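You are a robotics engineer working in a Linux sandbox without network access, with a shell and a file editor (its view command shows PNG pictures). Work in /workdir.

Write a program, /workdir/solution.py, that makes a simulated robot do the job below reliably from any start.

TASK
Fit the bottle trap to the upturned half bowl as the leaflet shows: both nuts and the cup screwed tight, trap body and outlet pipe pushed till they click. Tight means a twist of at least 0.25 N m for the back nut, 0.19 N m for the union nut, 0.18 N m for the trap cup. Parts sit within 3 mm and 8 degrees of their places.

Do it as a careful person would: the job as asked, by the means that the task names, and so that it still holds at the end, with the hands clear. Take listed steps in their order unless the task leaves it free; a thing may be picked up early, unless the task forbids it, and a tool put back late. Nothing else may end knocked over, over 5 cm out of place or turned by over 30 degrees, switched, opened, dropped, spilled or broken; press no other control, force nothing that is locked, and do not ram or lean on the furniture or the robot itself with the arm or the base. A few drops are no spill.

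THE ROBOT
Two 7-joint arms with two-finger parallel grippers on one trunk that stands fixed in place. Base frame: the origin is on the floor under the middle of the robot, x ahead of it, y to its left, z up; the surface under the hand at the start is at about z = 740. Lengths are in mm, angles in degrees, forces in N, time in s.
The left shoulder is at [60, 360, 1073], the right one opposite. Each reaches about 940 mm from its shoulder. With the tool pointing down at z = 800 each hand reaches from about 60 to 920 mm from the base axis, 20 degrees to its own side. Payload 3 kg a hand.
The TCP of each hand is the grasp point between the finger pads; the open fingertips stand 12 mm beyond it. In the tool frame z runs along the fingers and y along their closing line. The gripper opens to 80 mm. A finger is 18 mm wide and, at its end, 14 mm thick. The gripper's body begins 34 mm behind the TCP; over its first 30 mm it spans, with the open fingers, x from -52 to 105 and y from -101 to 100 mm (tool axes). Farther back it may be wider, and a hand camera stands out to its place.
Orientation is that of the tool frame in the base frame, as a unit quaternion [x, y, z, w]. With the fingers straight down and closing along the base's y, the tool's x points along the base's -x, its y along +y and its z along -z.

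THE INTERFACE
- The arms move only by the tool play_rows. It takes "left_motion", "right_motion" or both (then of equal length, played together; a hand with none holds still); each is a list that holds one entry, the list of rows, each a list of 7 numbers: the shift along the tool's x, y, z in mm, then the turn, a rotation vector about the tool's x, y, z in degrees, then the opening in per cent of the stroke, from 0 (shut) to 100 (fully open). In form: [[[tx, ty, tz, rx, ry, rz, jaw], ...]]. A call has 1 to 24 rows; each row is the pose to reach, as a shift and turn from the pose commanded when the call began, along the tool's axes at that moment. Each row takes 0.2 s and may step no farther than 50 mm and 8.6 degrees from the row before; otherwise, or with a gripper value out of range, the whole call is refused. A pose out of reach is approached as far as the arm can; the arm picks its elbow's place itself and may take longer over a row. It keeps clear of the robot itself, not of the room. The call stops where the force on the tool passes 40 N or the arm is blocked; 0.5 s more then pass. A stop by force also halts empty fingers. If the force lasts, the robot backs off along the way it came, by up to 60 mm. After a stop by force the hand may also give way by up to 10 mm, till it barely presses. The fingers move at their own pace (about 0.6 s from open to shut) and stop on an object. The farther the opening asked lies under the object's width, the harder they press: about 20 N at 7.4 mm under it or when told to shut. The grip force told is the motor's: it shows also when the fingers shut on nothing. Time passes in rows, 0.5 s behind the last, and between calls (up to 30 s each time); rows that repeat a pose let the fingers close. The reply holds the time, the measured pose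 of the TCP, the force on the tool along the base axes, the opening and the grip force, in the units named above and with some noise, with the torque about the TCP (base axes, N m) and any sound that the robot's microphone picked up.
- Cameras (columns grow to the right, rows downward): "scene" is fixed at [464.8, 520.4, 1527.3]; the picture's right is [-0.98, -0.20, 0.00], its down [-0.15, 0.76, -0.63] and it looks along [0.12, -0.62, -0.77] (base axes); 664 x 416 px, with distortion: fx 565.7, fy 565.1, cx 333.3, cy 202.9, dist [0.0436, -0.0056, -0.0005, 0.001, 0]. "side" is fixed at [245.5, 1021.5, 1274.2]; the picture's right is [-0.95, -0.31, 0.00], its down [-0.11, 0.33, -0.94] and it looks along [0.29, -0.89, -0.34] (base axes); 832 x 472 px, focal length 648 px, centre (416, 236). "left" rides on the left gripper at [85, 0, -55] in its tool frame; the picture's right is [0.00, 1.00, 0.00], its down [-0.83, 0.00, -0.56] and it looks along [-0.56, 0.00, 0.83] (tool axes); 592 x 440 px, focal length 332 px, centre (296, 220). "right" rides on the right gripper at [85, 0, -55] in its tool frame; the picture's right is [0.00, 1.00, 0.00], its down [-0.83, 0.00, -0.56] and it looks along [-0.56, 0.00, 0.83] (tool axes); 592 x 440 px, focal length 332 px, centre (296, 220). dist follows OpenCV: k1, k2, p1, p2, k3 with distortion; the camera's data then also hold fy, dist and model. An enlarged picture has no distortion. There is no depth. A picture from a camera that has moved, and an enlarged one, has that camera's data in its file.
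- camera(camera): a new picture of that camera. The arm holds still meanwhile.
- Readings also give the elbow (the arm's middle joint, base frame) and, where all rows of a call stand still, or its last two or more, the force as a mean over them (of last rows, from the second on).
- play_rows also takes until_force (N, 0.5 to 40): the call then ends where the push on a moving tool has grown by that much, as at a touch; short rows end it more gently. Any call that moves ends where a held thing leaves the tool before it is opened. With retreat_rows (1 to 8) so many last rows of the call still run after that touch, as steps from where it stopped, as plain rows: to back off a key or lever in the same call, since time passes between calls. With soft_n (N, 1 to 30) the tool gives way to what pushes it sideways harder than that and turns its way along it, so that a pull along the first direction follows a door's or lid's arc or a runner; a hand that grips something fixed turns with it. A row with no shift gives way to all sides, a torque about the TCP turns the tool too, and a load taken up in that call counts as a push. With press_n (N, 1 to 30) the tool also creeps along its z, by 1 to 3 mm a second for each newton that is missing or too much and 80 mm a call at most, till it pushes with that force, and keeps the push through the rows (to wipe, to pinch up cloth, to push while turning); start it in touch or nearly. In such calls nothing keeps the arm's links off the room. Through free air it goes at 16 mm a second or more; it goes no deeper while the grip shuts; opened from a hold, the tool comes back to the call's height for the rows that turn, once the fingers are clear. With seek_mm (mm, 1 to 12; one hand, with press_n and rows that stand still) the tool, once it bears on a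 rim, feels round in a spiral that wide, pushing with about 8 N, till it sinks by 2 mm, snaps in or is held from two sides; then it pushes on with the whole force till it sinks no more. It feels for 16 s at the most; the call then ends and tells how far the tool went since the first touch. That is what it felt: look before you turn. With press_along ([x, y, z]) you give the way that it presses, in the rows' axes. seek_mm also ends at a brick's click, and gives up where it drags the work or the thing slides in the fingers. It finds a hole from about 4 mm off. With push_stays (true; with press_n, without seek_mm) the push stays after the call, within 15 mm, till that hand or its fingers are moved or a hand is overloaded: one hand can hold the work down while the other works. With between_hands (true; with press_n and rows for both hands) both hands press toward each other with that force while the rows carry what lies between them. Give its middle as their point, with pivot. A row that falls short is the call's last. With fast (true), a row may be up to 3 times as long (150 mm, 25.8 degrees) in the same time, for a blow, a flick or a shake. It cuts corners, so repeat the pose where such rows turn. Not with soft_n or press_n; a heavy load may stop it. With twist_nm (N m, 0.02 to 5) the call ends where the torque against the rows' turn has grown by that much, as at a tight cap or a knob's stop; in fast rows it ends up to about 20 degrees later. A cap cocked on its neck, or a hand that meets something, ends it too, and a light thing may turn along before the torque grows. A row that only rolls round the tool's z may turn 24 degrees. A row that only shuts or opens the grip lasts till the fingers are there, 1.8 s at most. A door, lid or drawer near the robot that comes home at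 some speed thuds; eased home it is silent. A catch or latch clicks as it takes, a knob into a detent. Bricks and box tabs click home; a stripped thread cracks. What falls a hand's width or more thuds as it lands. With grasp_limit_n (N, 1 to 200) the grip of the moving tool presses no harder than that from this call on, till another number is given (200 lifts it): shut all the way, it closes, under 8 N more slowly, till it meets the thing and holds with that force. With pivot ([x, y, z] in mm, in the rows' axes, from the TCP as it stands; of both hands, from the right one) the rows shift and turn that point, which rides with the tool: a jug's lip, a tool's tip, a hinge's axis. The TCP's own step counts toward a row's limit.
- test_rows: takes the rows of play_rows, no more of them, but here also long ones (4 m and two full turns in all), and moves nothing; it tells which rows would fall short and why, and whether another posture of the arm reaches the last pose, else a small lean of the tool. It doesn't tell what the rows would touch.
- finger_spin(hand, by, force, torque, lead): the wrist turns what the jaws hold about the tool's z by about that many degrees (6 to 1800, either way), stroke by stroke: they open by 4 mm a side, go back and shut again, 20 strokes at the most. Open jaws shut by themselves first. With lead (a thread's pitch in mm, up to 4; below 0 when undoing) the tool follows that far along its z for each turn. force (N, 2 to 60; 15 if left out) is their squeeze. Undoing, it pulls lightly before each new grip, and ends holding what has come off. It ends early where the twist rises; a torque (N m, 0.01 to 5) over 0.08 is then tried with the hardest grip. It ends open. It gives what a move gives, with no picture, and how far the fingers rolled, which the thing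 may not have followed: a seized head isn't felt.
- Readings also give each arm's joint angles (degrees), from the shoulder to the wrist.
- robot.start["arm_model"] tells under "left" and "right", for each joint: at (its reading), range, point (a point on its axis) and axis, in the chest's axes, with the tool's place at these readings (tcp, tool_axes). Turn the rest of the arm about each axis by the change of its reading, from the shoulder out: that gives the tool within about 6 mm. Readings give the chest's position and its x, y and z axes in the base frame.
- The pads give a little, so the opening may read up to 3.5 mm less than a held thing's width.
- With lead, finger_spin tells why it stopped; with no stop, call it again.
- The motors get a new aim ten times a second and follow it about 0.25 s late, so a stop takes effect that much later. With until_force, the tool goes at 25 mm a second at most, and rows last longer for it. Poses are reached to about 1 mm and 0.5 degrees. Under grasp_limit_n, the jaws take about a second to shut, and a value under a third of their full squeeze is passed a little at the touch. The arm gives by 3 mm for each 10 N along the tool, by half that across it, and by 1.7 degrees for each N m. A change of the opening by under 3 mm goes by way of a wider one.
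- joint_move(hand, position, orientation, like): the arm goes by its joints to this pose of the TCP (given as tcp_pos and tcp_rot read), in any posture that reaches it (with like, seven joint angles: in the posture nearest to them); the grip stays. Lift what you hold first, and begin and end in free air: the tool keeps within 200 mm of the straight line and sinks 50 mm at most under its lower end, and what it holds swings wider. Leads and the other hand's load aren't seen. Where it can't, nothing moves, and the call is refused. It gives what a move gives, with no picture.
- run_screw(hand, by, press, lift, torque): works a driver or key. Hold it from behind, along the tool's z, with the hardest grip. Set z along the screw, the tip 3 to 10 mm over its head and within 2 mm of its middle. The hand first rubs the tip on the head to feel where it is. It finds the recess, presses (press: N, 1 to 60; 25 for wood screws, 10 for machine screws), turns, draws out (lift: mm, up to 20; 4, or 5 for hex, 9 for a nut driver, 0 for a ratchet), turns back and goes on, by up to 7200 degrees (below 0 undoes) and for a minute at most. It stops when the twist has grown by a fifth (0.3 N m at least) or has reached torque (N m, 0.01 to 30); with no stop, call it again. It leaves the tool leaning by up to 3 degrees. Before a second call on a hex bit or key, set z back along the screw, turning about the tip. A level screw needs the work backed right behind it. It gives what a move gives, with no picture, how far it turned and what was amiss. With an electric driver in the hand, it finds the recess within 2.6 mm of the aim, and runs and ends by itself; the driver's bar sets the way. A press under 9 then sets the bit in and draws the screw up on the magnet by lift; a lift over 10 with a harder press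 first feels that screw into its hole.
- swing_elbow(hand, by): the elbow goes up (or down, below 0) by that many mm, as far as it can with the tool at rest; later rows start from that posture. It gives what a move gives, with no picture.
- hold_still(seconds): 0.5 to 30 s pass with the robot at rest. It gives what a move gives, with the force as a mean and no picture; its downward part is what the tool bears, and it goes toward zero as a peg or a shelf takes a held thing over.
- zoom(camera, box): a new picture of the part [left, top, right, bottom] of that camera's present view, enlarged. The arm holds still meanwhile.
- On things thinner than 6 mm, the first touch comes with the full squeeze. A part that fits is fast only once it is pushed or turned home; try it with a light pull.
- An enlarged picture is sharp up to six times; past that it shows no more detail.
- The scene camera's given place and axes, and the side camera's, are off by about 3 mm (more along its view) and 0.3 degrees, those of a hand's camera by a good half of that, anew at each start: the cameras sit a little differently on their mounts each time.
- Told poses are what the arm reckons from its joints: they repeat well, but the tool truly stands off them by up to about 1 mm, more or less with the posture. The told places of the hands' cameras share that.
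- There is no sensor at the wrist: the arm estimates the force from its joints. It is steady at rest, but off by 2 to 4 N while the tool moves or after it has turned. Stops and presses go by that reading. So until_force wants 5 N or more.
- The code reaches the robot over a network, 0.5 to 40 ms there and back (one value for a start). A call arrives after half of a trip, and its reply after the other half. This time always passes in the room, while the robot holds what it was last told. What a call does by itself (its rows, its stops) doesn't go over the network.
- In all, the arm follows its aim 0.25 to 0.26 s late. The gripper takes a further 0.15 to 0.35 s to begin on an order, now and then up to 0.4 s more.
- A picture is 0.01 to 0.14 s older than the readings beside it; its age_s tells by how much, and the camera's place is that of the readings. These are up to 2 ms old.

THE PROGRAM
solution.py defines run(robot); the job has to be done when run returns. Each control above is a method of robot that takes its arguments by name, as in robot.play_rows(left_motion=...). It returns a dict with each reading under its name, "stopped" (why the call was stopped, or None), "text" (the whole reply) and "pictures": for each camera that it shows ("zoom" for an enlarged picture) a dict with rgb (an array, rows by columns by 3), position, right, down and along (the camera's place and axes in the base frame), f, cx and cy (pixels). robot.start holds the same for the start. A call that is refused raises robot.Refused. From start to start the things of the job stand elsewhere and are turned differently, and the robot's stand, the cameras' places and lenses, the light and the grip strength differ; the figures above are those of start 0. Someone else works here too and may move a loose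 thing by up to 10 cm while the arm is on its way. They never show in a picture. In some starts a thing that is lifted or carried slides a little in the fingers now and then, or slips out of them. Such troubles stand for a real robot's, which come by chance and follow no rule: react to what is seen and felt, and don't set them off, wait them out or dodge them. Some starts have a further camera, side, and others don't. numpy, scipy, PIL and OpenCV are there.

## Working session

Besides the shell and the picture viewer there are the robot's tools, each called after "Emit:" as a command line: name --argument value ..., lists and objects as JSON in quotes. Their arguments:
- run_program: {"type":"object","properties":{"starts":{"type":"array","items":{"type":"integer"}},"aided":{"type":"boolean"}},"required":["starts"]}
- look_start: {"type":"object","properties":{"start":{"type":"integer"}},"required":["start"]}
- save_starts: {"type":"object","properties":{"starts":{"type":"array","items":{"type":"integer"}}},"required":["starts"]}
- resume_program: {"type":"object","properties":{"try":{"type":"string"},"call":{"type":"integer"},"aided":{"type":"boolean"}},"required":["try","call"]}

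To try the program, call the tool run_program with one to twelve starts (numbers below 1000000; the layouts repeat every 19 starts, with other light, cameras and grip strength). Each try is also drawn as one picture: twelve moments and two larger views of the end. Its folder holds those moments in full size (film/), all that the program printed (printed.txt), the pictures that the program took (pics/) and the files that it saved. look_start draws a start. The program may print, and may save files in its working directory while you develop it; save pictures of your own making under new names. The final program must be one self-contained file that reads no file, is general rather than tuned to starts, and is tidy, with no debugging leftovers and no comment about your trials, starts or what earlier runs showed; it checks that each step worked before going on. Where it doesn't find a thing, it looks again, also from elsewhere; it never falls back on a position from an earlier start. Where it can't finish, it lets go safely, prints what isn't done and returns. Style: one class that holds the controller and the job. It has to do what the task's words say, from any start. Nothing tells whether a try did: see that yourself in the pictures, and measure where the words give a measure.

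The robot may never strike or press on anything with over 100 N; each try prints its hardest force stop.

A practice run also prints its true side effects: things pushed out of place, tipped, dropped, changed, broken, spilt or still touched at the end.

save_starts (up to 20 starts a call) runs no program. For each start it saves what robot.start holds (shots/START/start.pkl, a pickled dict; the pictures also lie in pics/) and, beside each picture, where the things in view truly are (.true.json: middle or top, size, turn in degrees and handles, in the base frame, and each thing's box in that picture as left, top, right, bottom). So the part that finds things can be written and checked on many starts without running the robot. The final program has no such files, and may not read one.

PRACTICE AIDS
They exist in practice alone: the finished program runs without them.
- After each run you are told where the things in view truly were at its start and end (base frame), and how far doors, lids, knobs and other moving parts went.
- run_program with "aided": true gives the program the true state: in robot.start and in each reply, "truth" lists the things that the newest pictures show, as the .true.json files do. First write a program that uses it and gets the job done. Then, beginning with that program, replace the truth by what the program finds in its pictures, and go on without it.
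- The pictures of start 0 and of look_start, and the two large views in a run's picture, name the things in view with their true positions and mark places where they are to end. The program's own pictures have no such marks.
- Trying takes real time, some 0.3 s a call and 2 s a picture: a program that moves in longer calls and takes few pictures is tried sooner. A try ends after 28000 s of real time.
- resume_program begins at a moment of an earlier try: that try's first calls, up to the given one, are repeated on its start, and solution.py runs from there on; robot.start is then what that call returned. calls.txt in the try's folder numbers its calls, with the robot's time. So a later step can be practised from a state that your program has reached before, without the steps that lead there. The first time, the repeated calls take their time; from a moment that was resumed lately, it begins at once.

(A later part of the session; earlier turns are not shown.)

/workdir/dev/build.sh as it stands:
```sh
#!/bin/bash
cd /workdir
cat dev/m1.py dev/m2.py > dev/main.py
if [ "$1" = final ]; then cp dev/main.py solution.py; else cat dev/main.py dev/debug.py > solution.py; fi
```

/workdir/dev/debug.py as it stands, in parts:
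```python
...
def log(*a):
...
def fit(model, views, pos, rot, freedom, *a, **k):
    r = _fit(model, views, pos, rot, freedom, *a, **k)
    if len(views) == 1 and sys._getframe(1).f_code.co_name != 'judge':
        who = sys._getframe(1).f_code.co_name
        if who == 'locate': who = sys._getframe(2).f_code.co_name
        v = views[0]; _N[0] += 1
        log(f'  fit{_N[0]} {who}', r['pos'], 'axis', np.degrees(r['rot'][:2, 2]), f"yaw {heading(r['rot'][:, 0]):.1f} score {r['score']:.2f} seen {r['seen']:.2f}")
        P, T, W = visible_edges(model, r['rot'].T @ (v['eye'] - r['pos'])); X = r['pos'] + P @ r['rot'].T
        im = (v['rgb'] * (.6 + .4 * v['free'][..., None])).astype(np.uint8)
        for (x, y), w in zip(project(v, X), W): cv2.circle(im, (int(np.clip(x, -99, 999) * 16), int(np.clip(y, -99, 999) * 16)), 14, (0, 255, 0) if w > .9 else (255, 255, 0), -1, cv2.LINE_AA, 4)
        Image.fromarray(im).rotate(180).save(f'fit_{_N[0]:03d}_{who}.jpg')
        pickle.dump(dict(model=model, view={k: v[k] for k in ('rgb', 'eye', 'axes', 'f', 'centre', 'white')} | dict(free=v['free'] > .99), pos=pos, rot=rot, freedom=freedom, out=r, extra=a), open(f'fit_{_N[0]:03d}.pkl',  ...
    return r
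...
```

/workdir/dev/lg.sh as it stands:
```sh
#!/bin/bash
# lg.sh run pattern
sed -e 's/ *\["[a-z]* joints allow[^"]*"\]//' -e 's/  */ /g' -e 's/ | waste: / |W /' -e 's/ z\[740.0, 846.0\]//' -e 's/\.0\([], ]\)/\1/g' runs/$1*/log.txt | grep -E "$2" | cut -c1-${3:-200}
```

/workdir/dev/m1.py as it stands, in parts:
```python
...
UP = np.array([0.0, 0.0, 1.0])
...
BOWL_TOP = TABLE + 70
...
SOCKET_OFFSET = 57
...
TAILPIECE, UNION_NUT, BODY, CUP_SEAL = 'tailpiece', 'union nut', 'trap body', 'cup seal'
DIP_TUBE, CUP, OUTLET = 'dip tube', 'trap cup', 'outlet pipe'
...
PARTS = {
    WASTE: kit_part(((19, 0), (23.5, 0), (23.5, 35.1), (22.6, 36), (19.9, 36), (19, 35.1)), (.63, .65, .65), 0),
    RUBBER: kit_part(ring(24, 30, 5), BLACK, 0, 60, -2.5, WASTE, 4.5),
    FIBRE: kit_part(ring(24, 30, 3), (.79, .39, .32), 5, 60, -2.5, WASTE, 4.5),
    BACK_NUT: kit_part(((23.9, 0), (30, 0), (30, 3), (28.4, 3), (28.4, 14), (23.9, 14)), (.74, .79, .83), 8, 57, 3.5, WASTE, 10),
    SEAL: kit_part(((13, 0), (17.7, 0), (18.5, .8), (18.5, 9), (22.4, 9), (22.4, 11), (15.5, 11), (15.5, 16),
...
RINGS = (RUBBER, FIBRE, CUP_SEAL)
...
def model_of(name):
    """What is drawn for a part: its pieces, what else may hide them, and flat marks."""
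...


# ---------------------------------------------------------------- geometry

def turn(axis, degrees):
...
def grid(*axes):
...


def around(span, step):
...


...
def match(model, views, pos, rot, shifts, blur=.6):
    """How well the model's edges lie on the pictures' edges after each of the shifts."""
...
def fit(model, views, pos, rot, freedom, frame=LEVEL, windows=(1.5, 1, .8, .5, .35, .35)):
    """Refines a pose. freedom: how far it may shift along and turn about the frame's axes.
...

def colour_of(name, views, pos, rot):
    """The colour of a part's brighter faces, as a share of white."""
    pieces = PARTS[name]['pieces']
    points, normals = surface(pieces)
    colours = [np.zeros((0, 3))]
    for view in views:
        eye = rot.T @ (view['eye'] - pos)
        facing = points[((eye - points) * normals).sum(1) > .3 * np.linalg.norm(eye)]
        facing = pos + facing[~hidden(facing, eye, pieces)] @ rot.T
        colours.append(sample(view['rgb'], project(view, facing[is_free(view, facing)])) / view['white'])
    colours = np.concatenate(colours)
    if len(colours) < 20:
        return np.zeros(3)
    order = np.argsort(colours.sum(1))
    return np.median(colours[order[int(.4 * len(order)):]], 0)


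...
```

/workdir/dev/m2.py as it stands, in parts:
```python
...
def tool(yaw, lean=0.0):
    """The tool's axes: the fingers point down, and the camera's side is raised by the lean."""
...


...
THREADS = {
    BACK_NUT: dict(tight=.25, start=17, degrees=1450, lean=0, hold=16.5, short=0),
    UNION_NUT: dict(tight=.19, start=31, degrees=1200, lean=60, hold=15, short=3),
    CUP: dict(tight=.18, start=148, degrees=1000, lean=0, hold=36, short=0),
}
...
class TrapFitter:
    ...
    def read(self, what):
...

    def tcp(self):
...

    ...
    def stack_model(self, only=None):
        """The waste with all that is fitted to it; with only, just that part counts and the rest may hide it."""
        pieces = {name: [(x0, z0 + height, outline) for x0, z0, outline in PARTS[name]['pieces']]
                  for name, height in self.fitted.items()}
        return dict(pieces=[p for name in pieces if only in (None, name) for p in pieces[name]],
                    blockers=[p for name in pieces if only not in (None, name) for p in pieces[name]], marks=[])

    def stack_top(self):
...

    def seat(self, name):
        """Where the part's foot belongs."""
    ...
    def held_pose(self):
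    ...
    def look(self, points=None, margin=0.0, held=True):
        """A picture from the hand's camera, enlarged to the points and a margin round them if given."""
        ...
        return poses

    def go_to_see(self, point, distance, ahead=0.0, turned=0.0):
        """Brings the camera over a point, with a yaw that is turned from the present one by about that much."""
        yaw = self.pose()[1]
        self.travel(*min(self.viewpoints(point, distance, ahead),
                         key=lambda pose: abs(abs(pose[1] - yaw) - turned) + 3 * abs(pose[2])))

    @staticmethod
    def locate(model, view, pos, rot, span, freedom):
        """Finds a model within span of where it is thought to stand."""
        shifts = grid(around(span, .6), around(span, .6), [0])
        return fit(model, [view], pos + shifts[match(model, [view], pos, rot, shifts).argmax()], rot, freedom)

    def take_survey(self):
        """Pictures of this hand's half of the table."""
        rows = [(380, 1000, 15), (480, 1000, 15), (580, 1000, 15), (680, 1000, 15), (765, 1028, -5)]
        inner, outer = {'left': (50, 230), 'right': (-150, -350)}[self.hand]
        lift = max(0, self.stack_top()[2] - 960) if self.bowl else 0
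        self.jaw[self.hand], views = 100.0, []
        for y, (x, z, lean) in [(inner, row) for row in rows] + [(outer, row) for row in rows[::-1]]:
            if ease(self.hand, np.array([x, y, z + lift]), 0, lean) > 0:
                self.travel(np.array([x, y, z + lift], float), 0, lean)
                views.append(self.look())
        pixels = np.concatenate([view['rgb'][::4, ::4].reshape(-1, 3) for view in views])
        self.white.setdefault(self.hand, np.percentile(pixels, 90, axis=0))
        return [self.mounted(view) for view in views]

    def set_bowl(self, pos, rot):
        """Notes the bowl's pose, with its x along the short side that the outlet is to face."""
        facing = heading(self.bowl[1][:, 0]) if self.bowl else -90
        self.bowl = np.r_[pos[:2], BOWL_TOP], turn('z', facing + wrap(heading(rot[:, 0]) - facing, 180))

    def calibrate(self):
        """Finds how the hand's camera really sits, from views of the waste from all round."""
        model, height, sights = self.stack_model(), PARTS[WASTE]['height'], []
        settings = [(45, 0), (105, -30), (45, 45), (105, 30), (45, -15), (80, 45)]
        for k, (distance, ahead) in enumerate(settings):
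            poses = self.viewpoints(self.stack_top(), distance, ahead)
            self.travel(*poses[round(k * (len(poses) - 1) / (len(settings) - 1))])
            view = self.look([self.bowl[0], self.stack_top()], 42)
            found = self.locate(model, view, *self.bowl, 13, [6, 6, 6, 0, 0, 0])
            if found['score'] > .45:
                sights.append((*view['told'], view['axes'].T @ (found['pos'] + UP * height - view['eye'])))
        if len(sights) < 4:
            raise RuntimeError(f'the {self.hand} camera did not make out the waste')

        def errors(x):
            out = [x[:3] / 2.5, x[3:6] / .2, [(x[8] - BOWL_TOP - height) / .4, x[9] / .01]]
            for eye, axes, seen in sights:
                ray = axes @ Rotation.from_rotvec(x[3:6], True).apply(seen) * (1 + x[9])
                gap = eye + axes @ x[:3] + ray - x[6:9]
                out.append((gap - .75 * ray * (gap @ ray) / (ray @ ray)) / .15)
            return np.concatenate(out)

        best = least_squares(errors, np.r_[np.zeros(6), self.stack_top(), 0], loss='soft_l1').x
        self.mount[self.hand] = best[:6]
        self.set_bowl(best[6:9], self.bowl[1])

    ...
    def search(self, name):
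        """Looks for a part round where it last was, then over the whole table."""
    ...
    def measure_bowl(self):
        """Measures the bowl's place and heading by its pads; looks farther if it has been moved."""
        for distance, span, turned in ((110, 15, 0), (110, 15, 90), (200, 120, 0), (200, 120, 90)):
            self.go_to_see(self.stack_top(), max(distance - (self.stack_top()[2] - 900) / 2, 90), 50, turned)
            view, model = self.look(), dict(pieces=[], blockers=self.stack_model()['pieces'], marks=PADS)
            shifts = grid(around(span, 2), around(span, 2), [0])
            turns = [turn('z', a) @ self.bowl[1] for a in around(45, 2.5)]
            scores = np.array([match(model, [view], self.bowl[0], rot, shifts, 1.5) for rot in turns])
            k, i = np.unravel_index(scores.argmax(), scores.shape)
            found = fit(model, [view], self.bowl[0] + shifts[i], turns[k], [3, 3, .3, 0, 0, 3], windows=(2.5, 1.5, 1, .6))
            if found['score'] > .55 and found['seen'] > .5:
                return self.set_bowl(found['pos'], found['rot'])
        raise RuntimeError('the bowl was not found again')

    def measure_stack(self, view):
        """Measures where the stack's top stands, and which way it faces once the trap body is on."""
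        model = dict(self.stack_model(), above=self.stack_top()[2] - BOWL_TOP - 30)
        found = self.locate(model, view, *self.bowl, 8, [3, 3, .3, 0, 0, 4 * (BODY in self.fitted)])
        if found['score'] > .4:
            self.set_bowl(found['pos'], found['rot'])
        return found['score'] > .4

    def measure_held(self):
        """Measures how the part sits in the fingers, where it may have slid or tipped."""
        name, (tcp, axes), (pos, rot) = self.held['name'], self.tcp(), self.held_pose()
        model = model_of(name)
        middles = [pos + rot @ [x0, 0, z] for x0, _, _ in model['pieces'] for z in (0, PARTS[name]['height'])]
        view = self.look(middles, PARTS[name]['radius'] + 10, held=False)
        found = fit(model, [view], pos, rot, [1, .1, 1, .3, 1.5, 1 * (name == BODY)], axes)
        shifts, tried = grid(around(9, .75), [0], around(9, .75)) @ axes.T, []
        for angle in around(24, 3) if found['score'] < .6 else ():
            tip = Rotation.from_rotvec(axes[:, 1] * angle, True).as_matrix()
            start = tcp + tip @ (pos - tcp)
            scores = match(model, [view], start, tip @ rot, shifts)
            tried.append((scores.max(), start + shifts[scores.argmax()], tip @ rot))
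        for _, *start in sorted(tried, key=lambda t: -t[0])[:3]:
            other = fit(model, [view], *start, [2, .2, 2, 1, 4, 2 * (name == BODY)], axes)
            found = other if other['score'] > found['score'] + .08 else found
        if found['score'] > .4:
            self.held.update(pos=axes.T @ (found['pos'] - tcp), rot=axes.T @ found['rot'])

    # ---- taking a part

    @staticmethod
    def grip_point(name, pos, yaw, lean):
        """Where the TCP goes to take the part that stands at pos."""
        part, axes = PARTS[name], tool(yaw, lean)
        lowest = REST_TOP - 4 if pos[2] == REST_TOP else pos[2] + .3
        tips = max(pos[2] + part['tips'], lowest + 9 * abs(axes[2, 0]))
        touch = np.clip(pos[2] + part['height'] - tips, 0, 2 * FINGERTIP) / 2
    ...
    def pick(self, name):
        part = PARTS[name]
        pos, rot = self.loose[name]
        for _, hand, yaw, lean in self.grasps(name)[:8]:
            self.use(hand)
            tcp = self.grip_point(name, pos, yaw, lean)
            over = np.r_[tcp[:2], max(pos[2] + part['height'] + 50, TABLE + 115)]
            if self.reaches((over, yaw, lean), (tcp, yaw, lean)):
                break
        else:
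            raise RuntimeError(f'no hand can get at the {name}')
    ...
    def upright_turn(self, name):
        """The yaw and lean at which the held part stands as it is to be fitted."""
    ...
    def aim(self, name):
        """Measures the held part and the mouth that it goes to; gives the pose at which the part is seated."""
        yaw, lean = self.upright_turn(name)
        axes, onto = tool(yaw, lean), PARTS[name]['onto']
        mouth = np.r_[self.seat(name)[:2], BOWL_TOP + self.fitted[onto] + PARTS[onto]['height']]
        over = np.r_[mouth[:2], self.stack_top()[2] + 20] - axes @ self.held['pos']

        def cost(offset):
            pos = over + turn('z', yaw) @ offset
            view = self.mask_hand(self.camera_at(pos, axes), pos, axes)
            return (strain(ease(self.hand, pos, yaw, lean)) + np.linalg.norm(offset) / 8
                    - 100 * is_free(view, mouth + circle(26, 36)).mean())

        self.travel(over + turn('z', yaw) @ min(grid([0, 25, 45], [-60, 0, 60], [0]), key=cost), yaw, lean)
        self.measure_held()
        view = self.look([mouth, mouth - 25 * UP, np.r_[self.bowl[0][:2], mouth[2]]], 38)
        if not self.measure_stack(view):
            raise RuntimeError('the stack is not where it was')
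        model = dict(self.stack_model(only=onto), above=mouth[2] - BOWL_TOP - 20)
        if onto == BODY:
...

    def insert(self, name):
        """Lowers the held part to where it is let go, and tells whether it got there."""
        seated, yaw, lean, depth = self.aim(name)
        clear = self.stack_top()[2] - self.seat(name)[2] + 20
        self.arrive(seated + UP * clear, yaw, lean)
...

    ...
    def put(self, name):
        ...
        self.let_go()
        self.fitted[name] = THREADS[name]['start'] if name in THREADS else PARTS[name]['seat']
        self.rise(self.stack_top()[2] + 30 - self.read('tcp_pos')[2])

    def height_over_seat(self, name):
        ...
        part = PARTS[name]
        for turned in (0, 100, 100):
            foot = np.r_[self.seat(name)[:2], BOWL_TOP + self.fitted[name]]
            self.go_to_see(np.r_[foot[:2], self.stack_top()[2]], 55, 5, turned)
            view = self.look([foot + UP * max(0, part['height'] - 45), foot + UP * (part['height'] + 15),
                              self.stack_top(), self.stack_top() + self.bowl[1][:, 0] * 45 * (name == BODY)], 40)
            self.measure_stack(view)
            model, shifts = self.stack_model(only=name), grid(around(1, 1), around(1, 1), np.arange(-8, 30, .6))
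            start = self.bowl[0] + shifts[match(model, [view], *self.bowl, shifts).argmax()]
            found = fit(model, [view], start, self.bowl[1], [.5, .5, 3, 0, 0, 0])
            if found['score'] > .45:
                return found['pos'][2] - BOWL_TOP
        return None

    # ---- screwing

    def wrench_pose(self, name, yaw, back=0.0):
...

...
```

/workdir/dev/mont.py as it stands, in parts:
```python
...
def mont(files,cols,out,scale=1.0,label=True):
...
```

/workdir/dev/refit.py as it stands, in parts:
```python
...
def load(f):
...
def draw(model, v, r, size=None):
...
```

```bash
cd /workdir && python - <<'EOF'
import sys; sys.path.insert(0,'/workdir/dev')
from refit import *
from mont import mont
d=load('runs/029_start40/fit_047.pkl'); m=dict(d['model'],above=70)
ims=[]
for fr in ([3,3,.3,0,0,0],[3,3,3,2,2,0]):
    r=fit(m,[d['view']],d['pos'],d['rot'],fr); print(r['pos'],r['rot'][:,2],r['score'])
    ims.append(draw(m,d['view'],r).crop((160,140,440,380)).resize((700,600),3))
mont(ims,2,'/tmp/m.png')
EOF
for s in 39 40 41 42 44; do dev/lg.sh 029_start$s 'measure_stack|fit[0-9]* aim|measure_held|height_over|fit[0-9]* pick' 200 | awk '{for(i=1;i<=NF;i++) if($i=="score") printf "%s%s ", substr($4,1,1) substr($4,9,1), substr($(i+1),2)}'; echo; done
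```

```text
[661.94 -15.44 810.1 ] [0. 0. 1.] 0.3335192414947016
[661.1  -14.48 811.77] [ 0. -0.  1.] 0.9252649191299496
p.71 mh.55 mh.52 mh.52 mh.55 ms.71 a.70 ms.76 hv.77 p.87 mh.61 ms.66 a.74 ms.68 hv.60 p.82 mh.60 ms.63 a.72 ms.69 hv.72 ms.77 hv.75 p.92 mh.86 ms.69 a.63 ms.76 hv.90 p.84 mh.78 ms.82 a.88 ms.62 hv.83 p.87 mh.73 ms.70 a.89 ms.69 hv.80 
p.81 mh.60 ms.77 a.77 ms.70 hv.84 p.90 mh.64 ms.69 a.61 ms.76 hv.84 p.83 mh.75 ms.60 a.76 ms.76 hv.80 ms.80 hv.80 p.90 mh.89 ms.82 a.78 ms.72 hv.94 p.84 mh.77 ms.72 a.89 ms.72 hv.85 p.73 mh.87 ms.38 
p.79 mh.53 mh.62 mh.57 mh.54 ms.77 a.78 ms.78 hv.76 p.77 mh.55 mh.63 mh.62 mh.58 ms.77 a.79 ms.68 hv.79 p.84 mh.71 ms.65 a.78 ms.75 hv.78 ms.78 hv.80 p.94 mh.87 ms.81 a.77 ms.73 hv.91 p.93 mh.55 mh.76 mh.51 mh.61 ms.72 a.79 ms.75 hv.82 p.96 mh.79 ms.74 a.82 ms.71 hv.75 ms.78 hv.88 p.65 mh.71 ms.67 a.94 ms.74 hv.79 p.96 mh.42 mh.83 mh.87 mh.42 ms.70 a.83 mh.82 ms.71 a.81 mh.84 ms.69 a.79 mh.86 ms.72 a.82 
p.83 mh.71 ms.78 a.79 ms.76 hv.77 p.82 mh.61 ms.73 a.71 ms.76 hv.74 p.88 mh.68 ms.80 a.75 ms.74 hv.73 ms.81 hv.73 p.93 mh.89 ms.82 a.80 ms.78 hv.92 p.61 mh.60 ms.74 a.65 ms.56 hv.81 p.78 mh.70 ms.54 a.56 ms.54 hv.85 ms.60 hv.77 p.79 mh.67 ms.62 a.89 ms.68 hv.78 p.84 mh.35 mh.34 mh.28 mh.38 ms.77 a.76 ms.64 hv.84 p.61 mh.59 mh.88 mh.60 mh.81 ms.33 
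p.69 mh.61 ms.77 a.77 ms.72 hv.82 p.83 mh.58 mh.63 mh.65 mh.63 ms.61 a.72 ms.65 hv.84 p.76 mh.82 ms.74 a.85 ms.76 hv.76 ms.71 hv.74 p.96 mh.89 ms.81 a.78 ms.78 hv.92 p.84 mh.71 ms.82 a.91 ms.61 hv.81 p.88 mh.34 mh.90 mh.90 mh.88 ms.70 a.75 ms.62 hv.92 
```

View /tmp/m.png

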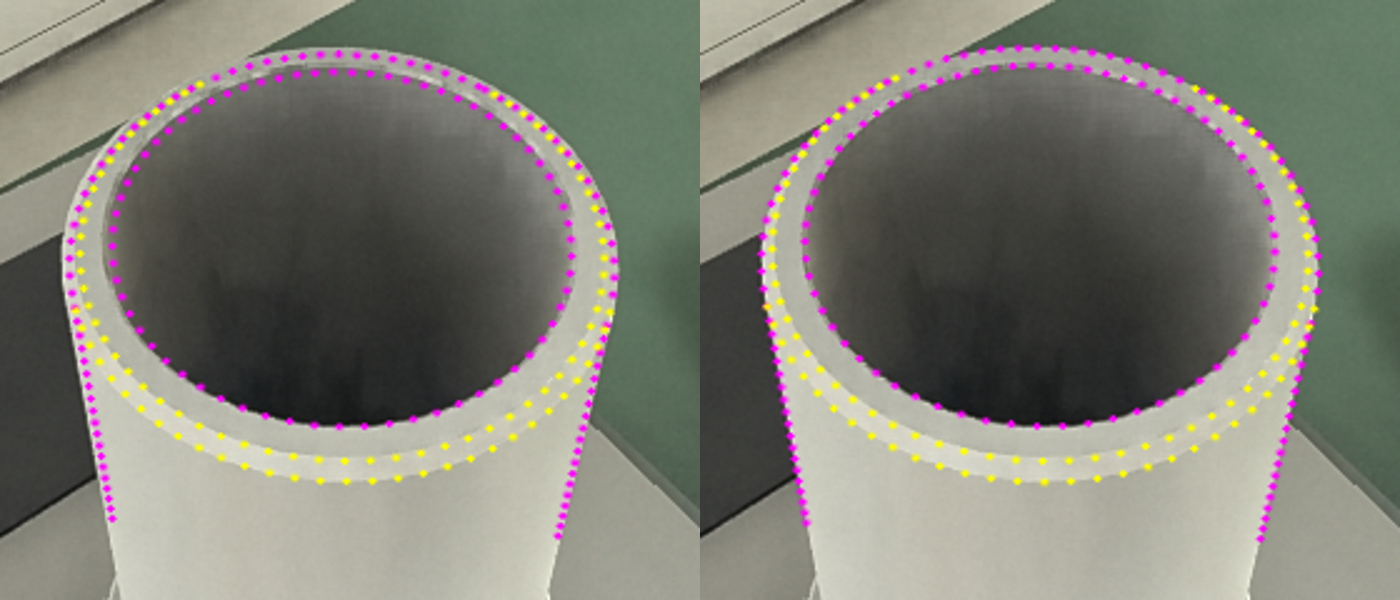

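```bash
cd /workdir && python - <<'EOF'
s = open('dev/m2.py').read()
def rep(a, b):
    global s
    assert s.count(a) == 1, (s.count(a), a)
    s = s.replace(a, b)
def between(a, b, new):
    global s
    i = s.index(a); j = s.index(b, i)
    s = s[:i] + new + s[j:]
between("    @staticmethod\n    def locate(", "    def take_survey", "")
s = s.replace("self.locate(", "locate(")
rep("found['score'] > .55 and found['seen'] > .5", "found['score'] > .7 and found['seen'] > .3")
between("    def measure_stack(self", "    # ---- taking a part", '''    def measure_mouth(self, name):
        """Measures the mouth that a part goes to and tells how far it is from where it was thought to be."""
        onto = PARTS[name]['onto']
        height = self.fitted[onto] + PARTS[onto]['height']
        view = self.look(np.r_[self.seat(name)[:2], BOWL_TOP + height] - np.outer([0, 20], UP), 38)
        model = dict(self.stack_model(only=onto), above=height - 18)
        if onto == BODY:
            own = model['pieces'].pop(name == OUTLET)
            model = dict(model, pieces=[own], blockers=model['blockers'] + model['pieces'])
        found = locate(model, view, *self.bowl, 10, [3, 3, 2, 0, 0, 0])
        return found['pos'] - self.bowl[0] if found['score'] > .5 and found['seen'] > .4 else None

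    def measure_held(self):
        """Measures how the part sits in the fingers, where it may have slid or tipped."""
        name, (tcp, axes), (pos, rot) = self.held['name'], self.tcp(), self.held_pose()
        view = self.look(middles(name, pos, rot), PARTS[name]['radius'] + 14, held=False)
        found = in_fingers(name, view, pos, rot, tcp, axes)
        if found['score'] > .45:
            self.held.update(pos=axes.T @ (found['pos'] - tcp), rot=axes.T @ found['rot'])

''')
rep("""        model = model_of(name)
        middles = [pos + rot @ [x0, 0, z] for x0, _, _ in model['pieces'] for z in (0, part['height'])]
        view = self.look(middles, part['radius'] + 10)
        found = locate(model, view, pos, rot, 6, [3, 3, .3, 0, 0, 4 * (name == BODY)])""",
"""        view = self.look(middles(name, pos, rot), part['radius'] + 10)
        found = locate(model_of(name), view, pos, rot, 6, [3, 3, 1, 0, 0, 4 * (name == BODY)])""")
between("        view = self.look([mouth, mouth - 25 * UP", "    def insert(", '''        shift = self.measure_mouth(name)
        if shift is None:
            self.measure_bowl()
            return None
        self.set_bowl(self.bowl[0] + shift * (name != OUTLET), self.bowl[1])
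        yaw, lean = self.upright_turn(name)
        foot = self.seat(name) + shift * (1 if name == OUTLET else UP)
        return foot - tool(yaw, lean) @ self.held['pos'], yaw, lean, mouth[2] - self.seat(name)[2]

''')
rep("""        seated, yaw, lean, depth = self.aim(name)
""", """        aimed = self.aim(name)
        if not aimed:
            return False
        seated, yaw, lean, depth = aimed
""")
between("        part = PARTS[name]\n        for turned in (0, 100, 100):", "    # ---- screwing", '''        for turned in (0, 100, 100):
            self.go_to_see(np.r_[self.seat(name)[:2], self.stack_top()[2]], 55, 5, turned)
            top = np.r_[self.seat(name)[:2], BOWL_TOP + self.fitted[name] + PARTS[name]['height']]
            socket = self.bowl[1][:, 0] * SOCKET_OFFSET * (name == BODY)
            view = self.look([top - UP * min(40, PARTS[name]['height']), top + 15 * UP, top + socket], 40)
            model, shifts = self.stack_model(only=name), grid(around(3, 1), around(3, 1), np.arange(-8, 30, 1))
            start = self.bowl[0] + shifts[match(model, [view], *self.bowl, shifts).argmax()]
            found = fit(model, [view], start, self.bowl[1], [2, 2, 3, 0, 0, 3 * (name == BODY)])
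            if found['score'] > .5:
                if name in THREADS or name == BODY:
                    self.set_bowl(found['pos'], found['rot'])
                return found['pos'][2] - BOWL_TOP
        return None

''')
rep("""        self.fitted[name] = THREADS[name]['start'] if name in THREADS else PARTS[name]['seat']
""", """        self.fitted[name] = THREADS[name]['start'] if name in THREADS else PARTS[name]['seat']
""")
rep("""        pieces = {name: [(x0, z0 + height, outline) for x0, z0, outline in PARTS[name]['pieces']]
""", """        pieces = {name: [(x0 + SOCKET_OFFSET * (name == OUTLET), z0 + height, outline)
                         for x0, z0, outline in PARTS[name]['pieces']]
""")
open('dev/m2.py', 'w').write(s)
s = open('dev/m1.py').read()
rep("def colour_of(", '''def locate(model, view, pos, rot, span, freedom):
    """Finds a model within span of where it is thought to stand."""
    shifts = grid(around(span, .6), around(span, .6), [0])
    return fit(model, [view], pos + shifts[match(model, [view], pos, rot, shifts).argmax()], rot, freedom)


def in_fingers(name, view, pos, rot, tcp, axes):
    """Finds a held part, which may have slid along the pads and tipped about the line between them."""
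    model, freedom = model_of(name), [2, .7, 2, 3 if name in RINGS else .7, 4, 2 * (name == BODY)]
    best = fit(model, [view], pos, rot, freedom, axes)
    if best['score'] > .8:
        return best
    shifts, tried = grid(around(12, .75), [0], around(12, .75)) @ axes.T, []
    for angle in around(30, 3):
        tip = Rotation.from_rotvec(axes[:, 1] * angle, True).as_matrix()
        start = tcp + tip @ (pos - tcp)
        scores = match(model, [view], start, tip @ rot, shifts)
        tried.append((scores.max(), start + shifts[scores.argmax()], tip @ rot))
    starts = [(pos + axes[:, 2] * slide, rot) for slide in (-2, 2)]
    for start in starts + [start for _, *start in sorted(tried, key=lambda t: -t[0])[:4]]:
        found = fit(model, [view], *start, freedom, axes)
        best = found if found['score'] > best['score'] + .04 else best
    return best


def colour_of(''')
rep("# ---------------------------------------------------------------- geometry\n", '''def middles(name, pos, rot):
    """The middles of the ends of a part's pieces."""
    return [pos + rot @ [x0, 0, z] for x0, _, _ in PARTS[name]['pieces'] for z in (0, PARTS[name]['height'])]


# ---------------------------------------------------------------- geometry
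''')
open('dev/m1.py', 'w').write(s)
s = open('dev/debug.py').read()
rep("        if who == 'locate':", "        if who in ('locate', 'in_fingers'):")
open('dev/debug.py', 'w').write(s)
EOF
dev/build.sh; python - <<'EOF'
import sys, re, time; sys.path.insert(0,'/workdir/dev')
from refit import *
for st in (39,40,41,42,44):
    L=open(f'runs/029_start{st}/log.txt').read().split('\n'); name=None; out=[]
    for a,b in zip(L,L[1:]):
        m=re.search(r'\] pick (.*?) (left|right) ',a)
        if m and 'measure_held' in b:
            name=m.group(1); n=int(re.search(r'fit(\d+)',b).group(1)); d=load(f'runs/029_start{st}/fit_{n:03d}.pkl'); ax=d['extra'][0]
            r=in_fingers(name,d['view'],d['pos'],d['rot'],d['pos']-ax[:,2]*10,ax)
            dp=ax.T@(r['pos']-d['pos']); dr=Rotation.from_matrix(ax.T@r['rot']@d['rot'].T@ax).as_rotvec(True)
            out.append('%s%s %.2f>%.2f (%.1f %.1f %.1f|%.0f %.0f)'%(name[:5],m.group(2)[0].upper(),d['out']['score'],r['score'],*dp,*dr[:2]))
    print(st,'; '.join(out))
EOF
```

```text
39 rubbeL 0.55>0.64 (-0.7 0.2 0.4|-1 -0); fibreL 0.61>0.61 (0.0 -0.2 -0.4|0 -0); back L 0.60>0.72 (-0.6 -0.6 -0.0|-0 -0); flangL 0.86>0.85 (-0.3 -0.1 0.2|-0 -0); tailpR 0.78>0.79 (0.7 0.1 0.0|0 -0); unionR 0.73>0.75 (-0.8 -0.1 0.1|0 -0)
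40 rubbeL 0.60>0.60 (0.2 -0.1 -0.4|-0 -0); fibreL 0.64>0.76 (1.8 -0.3 0.9|1 -1); back L 0.75>0.79 (-0.1 -0.3 -0.8|-0 -0); flangL 0.89>0.92 (-0.1 -0.2 -0.9|-0 -0); tailpL 0.77>0.78 (0.2 0.2 -0.6|-0 -0); unionR 0.87>0.87 (-0.8 0.2 -0.8|-0 -0)
41 rubbeL 0.53>0.62 (-0.3 -0.0 -0.1|1 0); fibreL 0.55>0.63 (-0.2 -0.0 -0.0|1 0); back L 0.71>0.74 (-0.5 -0.4 0.5|1 -1); flangL 0.87>0.86 (0.1 -0.1 0.1|0 -1); tailpL 0.55>0.77 (-0.4 0.5 0.1|-0 0); unionR 0.79>0.80 (-0.5 -0.1 0.5|-0 0); trap R 0.71>0.71 (0.1 -0.2 -0.1|0 0); cup sL 0.42>0.91 (-0.1 -0.1 -1.9|2 2)
42 rubbeL 0.71>0.72 (-0.2 -0.3 -0.5|0 -0); fibreL 0.61>0.58 (-0.3 -0.1 0.2|-1 -0); back L 0.68>0.71 (-0.4 0.2 0.2|0 -1); flangL 0.89>0.89 (-0.5 -0.1 -0.4|-0 -0); tailpR 0.60>0.72 (0.4 -0.5 -2.1|-0 -2); unionR 0.70>0.73 (-0.4 -0.1 -1.0|-0 -0); trap L 0.67>0.67 (-0.3 0.4 -0.5|-0 0); cup sL 0.35>0.99 (-0.3 -0.0 -2.4|-3 -2); dip tR 0.59>0.89 (1.3 -0.4 -1.3|-0 0)
44 rubbeL 0.61>0.67 (-0.1 -0.3 0.7|-0 -1); fibreL 0.58>0.73 (-0.4 -0.4 0.7|-0 -0); back L 0.82>0.84 (-1.2 0.1 0.7|0 -0); flangL 0.89>0.90 (-0.5 -0.2 0.4|-0 -0); tailpR 0.71>0.77 (-0.2 0.4 -0.6|-0 -0); unionR 0.34>0.91 (1.0 0.2 2.6|0 1)
```

Emit:
run_program --starts '[43,44,45,46,47,48]' --aided true

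```text
start 43: the program ran to its end; ended at 200 s after 110 calls; force stops 0; side effects: none; picture: runs/031_start43/film.png
truly, at the start (base frame, mm): upturned half bowl middle [667.0, -83.0, 793.0], turned -89.0 degrees; rubber washer middle [573.0, 146.0, 751.0], turned -92.0 degrees; fibre washer middle [663.0, 143.0, 750.0], turned -92.0 degrees; flanged seal middle [666.0, 56.0, 748.0], turned 17.0 degrees; flanged tailpiece middle [753.0, -220.0, 771.0], turned 77.0 degrees; dip tube middle [462.0, 24.0, 774.0], turned 43.0 degrees; cup seal middle [753.0, 139.0, 751.0], turned -92.0 degrees; back nut middle [470.0, 132.0, 747.0], turned 75.0 degrees; union nut middle [815.0, -318.0, 751.0], turned -1.0 degrees; trap body middle [649.0, -283.0, 777.0], turned -87.0 degrees; trap cup middle [469.0, -117.0, 764.0], turned -173.0 degrees; outlet pipe middle [444.0, -265.0, 777.0], turned -150.0 degrees; blue filter cartridge middle [595.0, 262.0, 782.0], turned -90.0 degrees; white filter cartridge middle [685.0, 262.0, 782.0], turned -90.0 degrees; fine filter middle [457.0, -405.0, 769.0], turned -90.0 degrees; sump seal middle [555.0, -405.0, 751.0], turned -90.0 degrees
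truly, at the end (base frame, mm): upturned half bowl middle [667.0, -83.0, 793.0], turned -89.0 degrees; rubber washer middle [667.0, -82.0, 812.0], turned -92.0 degrees; fibre washer middle [662.0, 143.0, 750.0], turned -92.0 degrees; flanged seal middle [666.0, 56.0, 748.0], turned 17.0 degrees; flanged tailpiece middle [753.0, -220.0, 771.0], turned 77.0 degrees; dip tube middle [462.0, 24.0, 774.0], turned 43.0 degrees; cup seal middle [752.0, 139.0, 751.0], turned -92.0 degrees; back nut middle [470.0, 132.0, 747.0], turned 75.0 degrees; union nut middle [815.0, -318.0, 751.0], turned -1.0 degrees; trap body middle [649.0, -283.0, 777.0], turned -87.0 degrees; trap cup middle [469.0, -117.0, 764.0], turned -173.0 degrees; outlet pipe middle [444.0, -265.0, 777.0], turned -150.0 degrees; fine filter middle [457.0, -405.0, 769.0], turned -90.0 degrees; spray arm middle [460.0, -605.0, 750.0], turned -90.0 degrees; blue nozzle middle [537.0, -515.0, 747.0], turned -90.0 degrees; orange nozzle middle [537.0, -575.0, 749.0], turned -90.0 degrees
Stopped: the left hand did not get to [667. 140. 770.]. Not done: fibre washer, back nut, flanged seal, tailpiece, union nut, trap body, cup seal, dip tube, trap cup, outlet pipe.
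done 1 time 199.7

start 44: the program ran to its end; ended at 878 s after 534 calls; force stops 0; side effects: wa body is still touched; picture: runs/031_start44/film.png
truly, at the start (base frame, mm): upturned half bowl middle [681.0, -23.0, 793.0], turned -87.0 degrees; rubber washer middle [634.0, 203.0, 751.0], turned -88.0 degrees; fibre washer middle [724.0, 205.0, 750.0], turned -88.0 degrees; flanged seal middle [499.0, -7.0, 748.0], turned 176.0 degrees; flanged tailpiece middle [781.0, -158.0, 771.0], turned -3.0 degrees; dip tube middle [572.0, 113.0, 774.0], turned -105.0 degrees; cup seal middle [814.0, 208.0, 751.0], turned -88.0 degrees; back nut middle [543.0, 189.0, 747.0], turned -74.0 degrees; union nut middle [866.0, -279.0, 751.0], turned -114.0 degrees; trap body middle [676.0, -212.0, 777.0], turned -80.0 degrees; trap cup middle [526.0, -267.0, 764.0], turned -129.0 degrees; outlet pipe middle [492.0, -145.0, 777.0], turned 156.0 degrees; blue filter cartridge middle [645.0, 312.0, 782.0], turned -90.0 degrees; fine filter middle [507.0, -355.0, 769.0], turned -90.0 degrees; sump seal middle [605.0, -355.0, 751.0], turned -90.0 degrees; outlet elbow middle [620.0, 393.0, 763.0], turned -90.0 degrees
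truly, at the end (base frame, mm): upturned half bowl middle [682.0, -23.0, 793.0], turned -103.0 degrees; rubber washer middle [682.0, -23.0, 812.0], turned -155.0 degrees; fibre washer middle [682.0, -23.0, 816.0], turned -135.0 degrees; flanged seal middle [682.0, -23.0, 845.0], turned 163.0 degrees; flanged tailpiece middle [682.0, -23.0, 879.0], turned -17.0 degrees; dip tube middle [572.0, 113.0, 774.0], turned -105.0 degrees; cup seal middle [814.0, 208.0, 751.0], turned -88.0 degrees; back nut middle [682.0, -23.0, 825.0], turned -101.0 degrees; union nut middle [682.0, -23.0, 845.0], turned -137.0 degrees; trap body middle [306.0, -525.0, 1083.0], turned -169.0 degrees; trap cup middle [526.0, -267.0, 764.0], turned -129.0 degrees; outlet pipe middle [492.0, -145.0, 777.0], turned 156.0 degrees; spray arm middle [510.0, -555.0, 750.0], turned -90.0 degrees; fine filter middle [507.0, -355.0, 769.0], turned -90.0 degrees; orange nozzle middle [587.0, -525.0, 749.0], turned -90.0 degrees; blue nozzle middle [587.0, -465.0, 747.0], turned -90.0 degrees
Stopped: the trap body would not go on. Not done: trap body, cup seal, dip tube, trap cup, outlet pipe.
done 6 time 878.3

start 45: the program ran to its end; ended at 1313 s after 870 calls; force stops 0; side effects: wa dip is still touched; picture: runs/031_start45/film.png
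truly, at the start (base frame, mm): upturned half bowl middle [685.0, -24.0, 793.0], turned -91.0 degrees; rubber washer middle [599.0, 157.0, 751.0], turned -92.0 degrees; fibre washer middle [689.0, 153.0, 750.0], turned -92.0 degrees; flanged seal middle [460.0, -141.0, 748.0], turned -161.0 degrees; flanged tailpiece middle [788.0, -202.0, 771.0], turned -60.0 degrees; dip tube middle [502.0, -29.0, 774.0], turned 117.0 degrees; cup seal middle [779.0, 150.0, 751.0], turned -92.0 degrees; back nut middle [504.0, 112.0, 747.0], turned -92.0 degrees; union nut middle [780.0, -315.0, 751.0], turned -88.0 degrees; trap body middle [686.0, -208.0, 777.0], turned -112.0 degrees; trap cup middle [558.0, -308.0, 764.0], turned -118.0 degrees; outlet pipe middle [545.0, -171.0, 777.0], turned -145.0 degrees; blue filter cartridge middle [645.0, 262.0, 782.0], turned -90.0 degrees; white filter cartridge middle [735.0, 262.0, 782.0], turned -90.0 degrees; outlet elbow middle [620.0, 342.0, 763.0], turned -90.0 degrees; fine filter middle [507.0, -405.0, 769.0], turned -90.0 degrees
truly, at the end (base frame, mm): upturned half bowl middle [691.0, -21.0, 793.0], turned -143.0 degrees; rubber washer middle [691.0, -22.0, 812.0], turned -164.0 degrees; fibre washer middle [690.0, -21.0, 816.0], turned -155.0 degrees; flanged seal middle [691.0, -22.0, 845.0], turned 149.0 degrees; flanged tailpiece middle [691.0, -22.0, 879.0], turned -110.0 degrees; dip tube middle [330.0, 520.0, 1065.0], turned -103.0 degrees; cup seal middle [691.0, -22.0, 950.0], turned -132.0 degrees; back nut middle [691.0, -21.0, 825.0], turned -159.0 degrees; union nut middle [691.0, -21.0, 845.0], turned -146.0 degrees; trap body middle [672.0, -36.0, 924.0], turned -143.0 degrees; trap cup middle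 [558.0, -308.0, 764.0], turned -118.0 degrees; outlet pipe middle [545.0, -171.0, 777.0], turned -145.0 degrees; fine filter middle [507.0, -405.0, 769.0], turned -90.0 degrees; spray arm middle [510.0, -605.0, 750.0], turned -90.0 degrees; blue nozzle middle [587.0, -515.0, 747.0], turned -90.0 degrees; orange nozzle middle [587.0, -575.0, 749.0], turned -90.0 degrees
the fingers did not get hold of the back nut; looking for it
Stopped: the dip tube would not go on. Not done: dip tube, trap cup, outlet pipe.
done 8 time 1313.3

start 46: the program ran to its end; ended at 1044 s after 631 calls; force stops 0; side effects: wa dip is still touched; picture: runs/031_start46/film.png
truly, at the start (base frame, mm): upturned half bowl middle [662.0, -63.0, 793.0], turned -89.0 degrees; rubber washer middle [562.0, 143.0, 751.0], turned -106.0 degrees; fibre washer middle [648.0, 118.0, 750.0], turned -106.0 degrees; flanged seal middle [468.0, -93.0, 748.0], turned 113.0 degrees; flanged tailpiece middle [852.0, -217.0, 771.0], turned -56.0 degrees; dip tube middle [629.0, -242.0, 774.0], turned -179.0 degrees; cup seal middle [735.0, 94.0, 751.0], turned -106.0 degrees; back nut middle [466.0, 44.0, 747.0], turned -12.0 degrees; union nut middle [865.0, -330.0, 751.0], turned -91.0 degrees; trap body middle [714.0, -280.0, 777.0], turned -70.0 degrees; trap cup middle [570.0, -310.0, 764.0], turned 98.0 degrees; outlet pipe middle [561.0, -206.0, 777.0], turned -58.0 degrees; fine filter middle [507.0, -405.0, 769.0], turned -90.0 degrees; sump seal middle [605.0, -405.0, 751.0], turned -90.0 degrees; seal rest middle [605.0, -405.0, 744.0], turned -90.0 degrees; blue nozzle middle [587.0, -515.0, 747.0], turned -90.0 degrees
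truly, at the end (base frame, mm): upturned half bowl middle [663.0, -60.0, 793.0], turned -138.0 degrees; rubber washer middle [663.0, -60.0, 812.0], turned -164.0 degrees; fibre washer middle [663.0, -60.0, 816.0], turned -156.0 degrees; flanged seal middle [664.0, -60.0, 845.0], turned 64.0 degrees; flanged tailpiece middle [664.0, -60.0, 879.0], turned -100.0 degrees; dip tube middle [325.0, -520.0, 1067.0], turned 97.0 degrees; cup seal middle [664.0, -60.0, 950.0], turned -115.0 degrees; back nut middle [663.0, -60.0, 825.0], turned -73.0 degrees; union nut middle [663.0, -60.0, 845.0], turned 172.0 degrees; trap body middle [646.0, -76.0, 924.0], turned -138.0 degrees; trap cup middle [570.0, -310.0, 764.0], turned 98.0 degrees; outlet pipe middle [561.0, -206.0, 777.0], turned -58.0 degrees; fine filter middle [507.0, -405.0, 769.0], turned -90.0 degrees; spray arm middle [510.0, -605.0, 750.0], turned -90.0 degrees; blue nozzle middle [587.0, -515.0, 747.0], turned -90.0 degrees; orange nozzle middle [587.0, -575.0, 749.0], turned -90.0 degrees
Stopped: the dip tube would not go on. Not done: dip tube, trap cup, outlet pipe.
done 8 time 1043.6

start 47: the program ran to its end; ended at 487 s after 276 calls; force stops 0; side effects: wa hat is still touched; picture: runs/031_start47/film.png
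truly, at the start (base frame, mm): upturned half bowl middle [631.0, -26.0, 793.0], turned -93.0 degrees; rubber washer middle [557.0, 208.0, 751.0], turned -90.0 degrees; fibre washer middle [647.0, 209.0, 750.0], turned -90.0 degrees; flanged seal middle [643.0, 130.0, 748.0], turned -173.0 degrees; flanged tailpiece middle [739.0, -161.0, 771.0], turned 80.0 degrees; dip tube middle [548.0, -165.0, 774.0], turned -98.0 degrees; cup seal middle [737.0, 209.0, 751.0], turned -90.0 degrees; back nut middle [462.0, 123.0, 747.0], turned -111.0 degrees; union nut middle [833.0, -260.0, 751.0], turned -41.0 degrees; trap body middle [635.0, -189.0, 777.0], turned -90.0 degrees; trap cup middle [527.0, -278.0, 764.0], turned 94.0 degrees; outlet pipe middle [459.0, -192.0, 777.0], turned 153.0 degrees; blue filter cartridge middle [595.0, 312.0, 782.0], turned -90.0 degrees; outlet elbow middle [570.0, 392.0, 763.0], turned -90.0 degrees; white filter cartridge middle [685.0, 312.0, 782.0], turned -90.0 degrees; fine filter middle [457.0, -355.0, 769.0], turned -90.0 degrees
truly, at the end (base frame, mm): upturned half bowl middle [632.0, -27.0, 793.0], turned -97.0 degrees; rubber washer middle [633.0, -27.0, 812.0], turned -93.0 degrees; fibre washer middle [632.0, -27.0, 816.0], turned -143.0 degrees; flanged seal middle [330.0, 520.0, 1091.0], turned -113.0 degrees; flanged tailpiece middle [739.0, -161.0, 771.0], turned 80.0 degrees; dip tube middle [548.0, -165.0, 774.0], turned -98.0 degrees; cup seal middle [736.0, 209.0, 751.0], turned -90.0 degrees; back nut middle [632.0, -27.0, 825.0], turned -127.0 degrees; union nut middle [833.0, -260.0, 751.0], turned -41.0 degrees; trap body middle [635.0, -189.0, 777.0], turned -90.0 degrees; trap cup middle [527.0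, -278.0, 764.0], turned 94.0 degrees; outlet pipe middle [459.0, -192.0, 777.0], turned 153.0 degrees; spray arm middle [460.0, -555.0, 750.0], turned -90.0 degrees; fine filter middle [457.0, -355.0, 769.0], turned -90.0 degrees; orange nozzle middle [537.0, -525.0, 749.0], turned -90.0 degrees; pressure gauge middle [570.0, 545.0, 763.0], turned -90.0 degrees
Stopped: the flanged seal would not go on. Not done: flanged seal, tailpiece, union nut, trap body, cup seal, dip tube, trap cup, outlet pipe.
done 3 time 486.9

start 48: the program ran to its end; ended at 1319 s after 893 calls; force stops 0; side effects: none; picture: runs/031_start48/film.png
truly, at the start (base frame, mm): upturned half bowl middle [650.0, 61.0, 793.0], turned -81.0 degrees; rubber washer middle [661.0, 254.0, 751.0], turned -89.0 degrees; fibre washer middle [751.0, 255.0, 750.0], turned -89.0 degrees; flanged seal middle [452.0, -36.0, 748.0], turned 57.0 degrees; flanged tailpiece middle [751.0, -95.0, 771.0], turned -165.0 degrees; dip tube middle [422.0, 39.0, 774.0], turned -60.0 degrees; cup seal middle [841.0, 256.0, 751.0], turned -89.0 degrees; back nut middle [428.0, 155.0, 747.0], turned 64.0 degrees; union nut middle [759.0, -212.0, 751.0], turned -89.0 degrees; trap body middle [644.0, -176.0, 777.0], turned -83.0 degrees; trap cup middle [511.0, -177.0, 764.0], turned 140.0 degrees; outlet pipe middle [426.0, -196.0, 777.0], turned -172.0 degrees; fine filter middle [457.0, -305.0, 769.0], turned -90.0 degrees; sump seal middle [555.0, -305.0, 751.0], turned -90.0 degrees; blue filter cartridge middle [595.0, 362.0, 782.0], turned -90.0 degrees; seal rest middle [555.0, -305.0, 744.0], turned -90.0 degrees
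truly, at the end (base frame, mm): upturned half bowl middle [648.0, 63.0, 793.0], turned -117.0 degrees; rubber washer middle [648.0, 63.0, 812.0], turned -125.0 degrees; fibre washer middle [648.0, 64.0, 816.0], turned -126.0 degrees; flanged seal middle [648.0, 64.0, 845.0], turned 23.0 degrees; flanged tailpiece middle [648.0, 64.0, 879.0], turned 158.0 degrees; dip tube middle [422.0, 39.0, 774.0], turned -60.0 degrees; cup seal middle [840.0, 256.0, 751.0], turned -89.0 degrees; back nut middle [648.0, 63.0, 825.0], turned 17.0 degrees; union nut middle [648.0, 63.0, 845.0], turned -128.0 degrees; trap body middle [644.0, -176.0, 777.0], turned -83.0 degrees; trap cup middle [511.0, -177.0, 764.0], turned 140.0 degrees; outlet pipe middle [426.0, -196.0, 777.0], turned -172.0 degrees; spray arm middle [460.0, -505.0, 750.0], turned -90.0 degrees; blue nozzle middle [537.0, -535.0, 747.0], turned -90.0 degrees; orange nozzle middle [537.0, -475.0, 749.0], turned -90.0 degrees; bridge link middle [570.0, 516.0, 763.0], turned -90.0 degrees
the tailpiece is no longer where it was; looking for it
Stopped: the union nut did not come tight. Not done: union nut, trap body, cup seal, dip tube, trap cup, outlet pipe.
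done 5 time 1318.8
```

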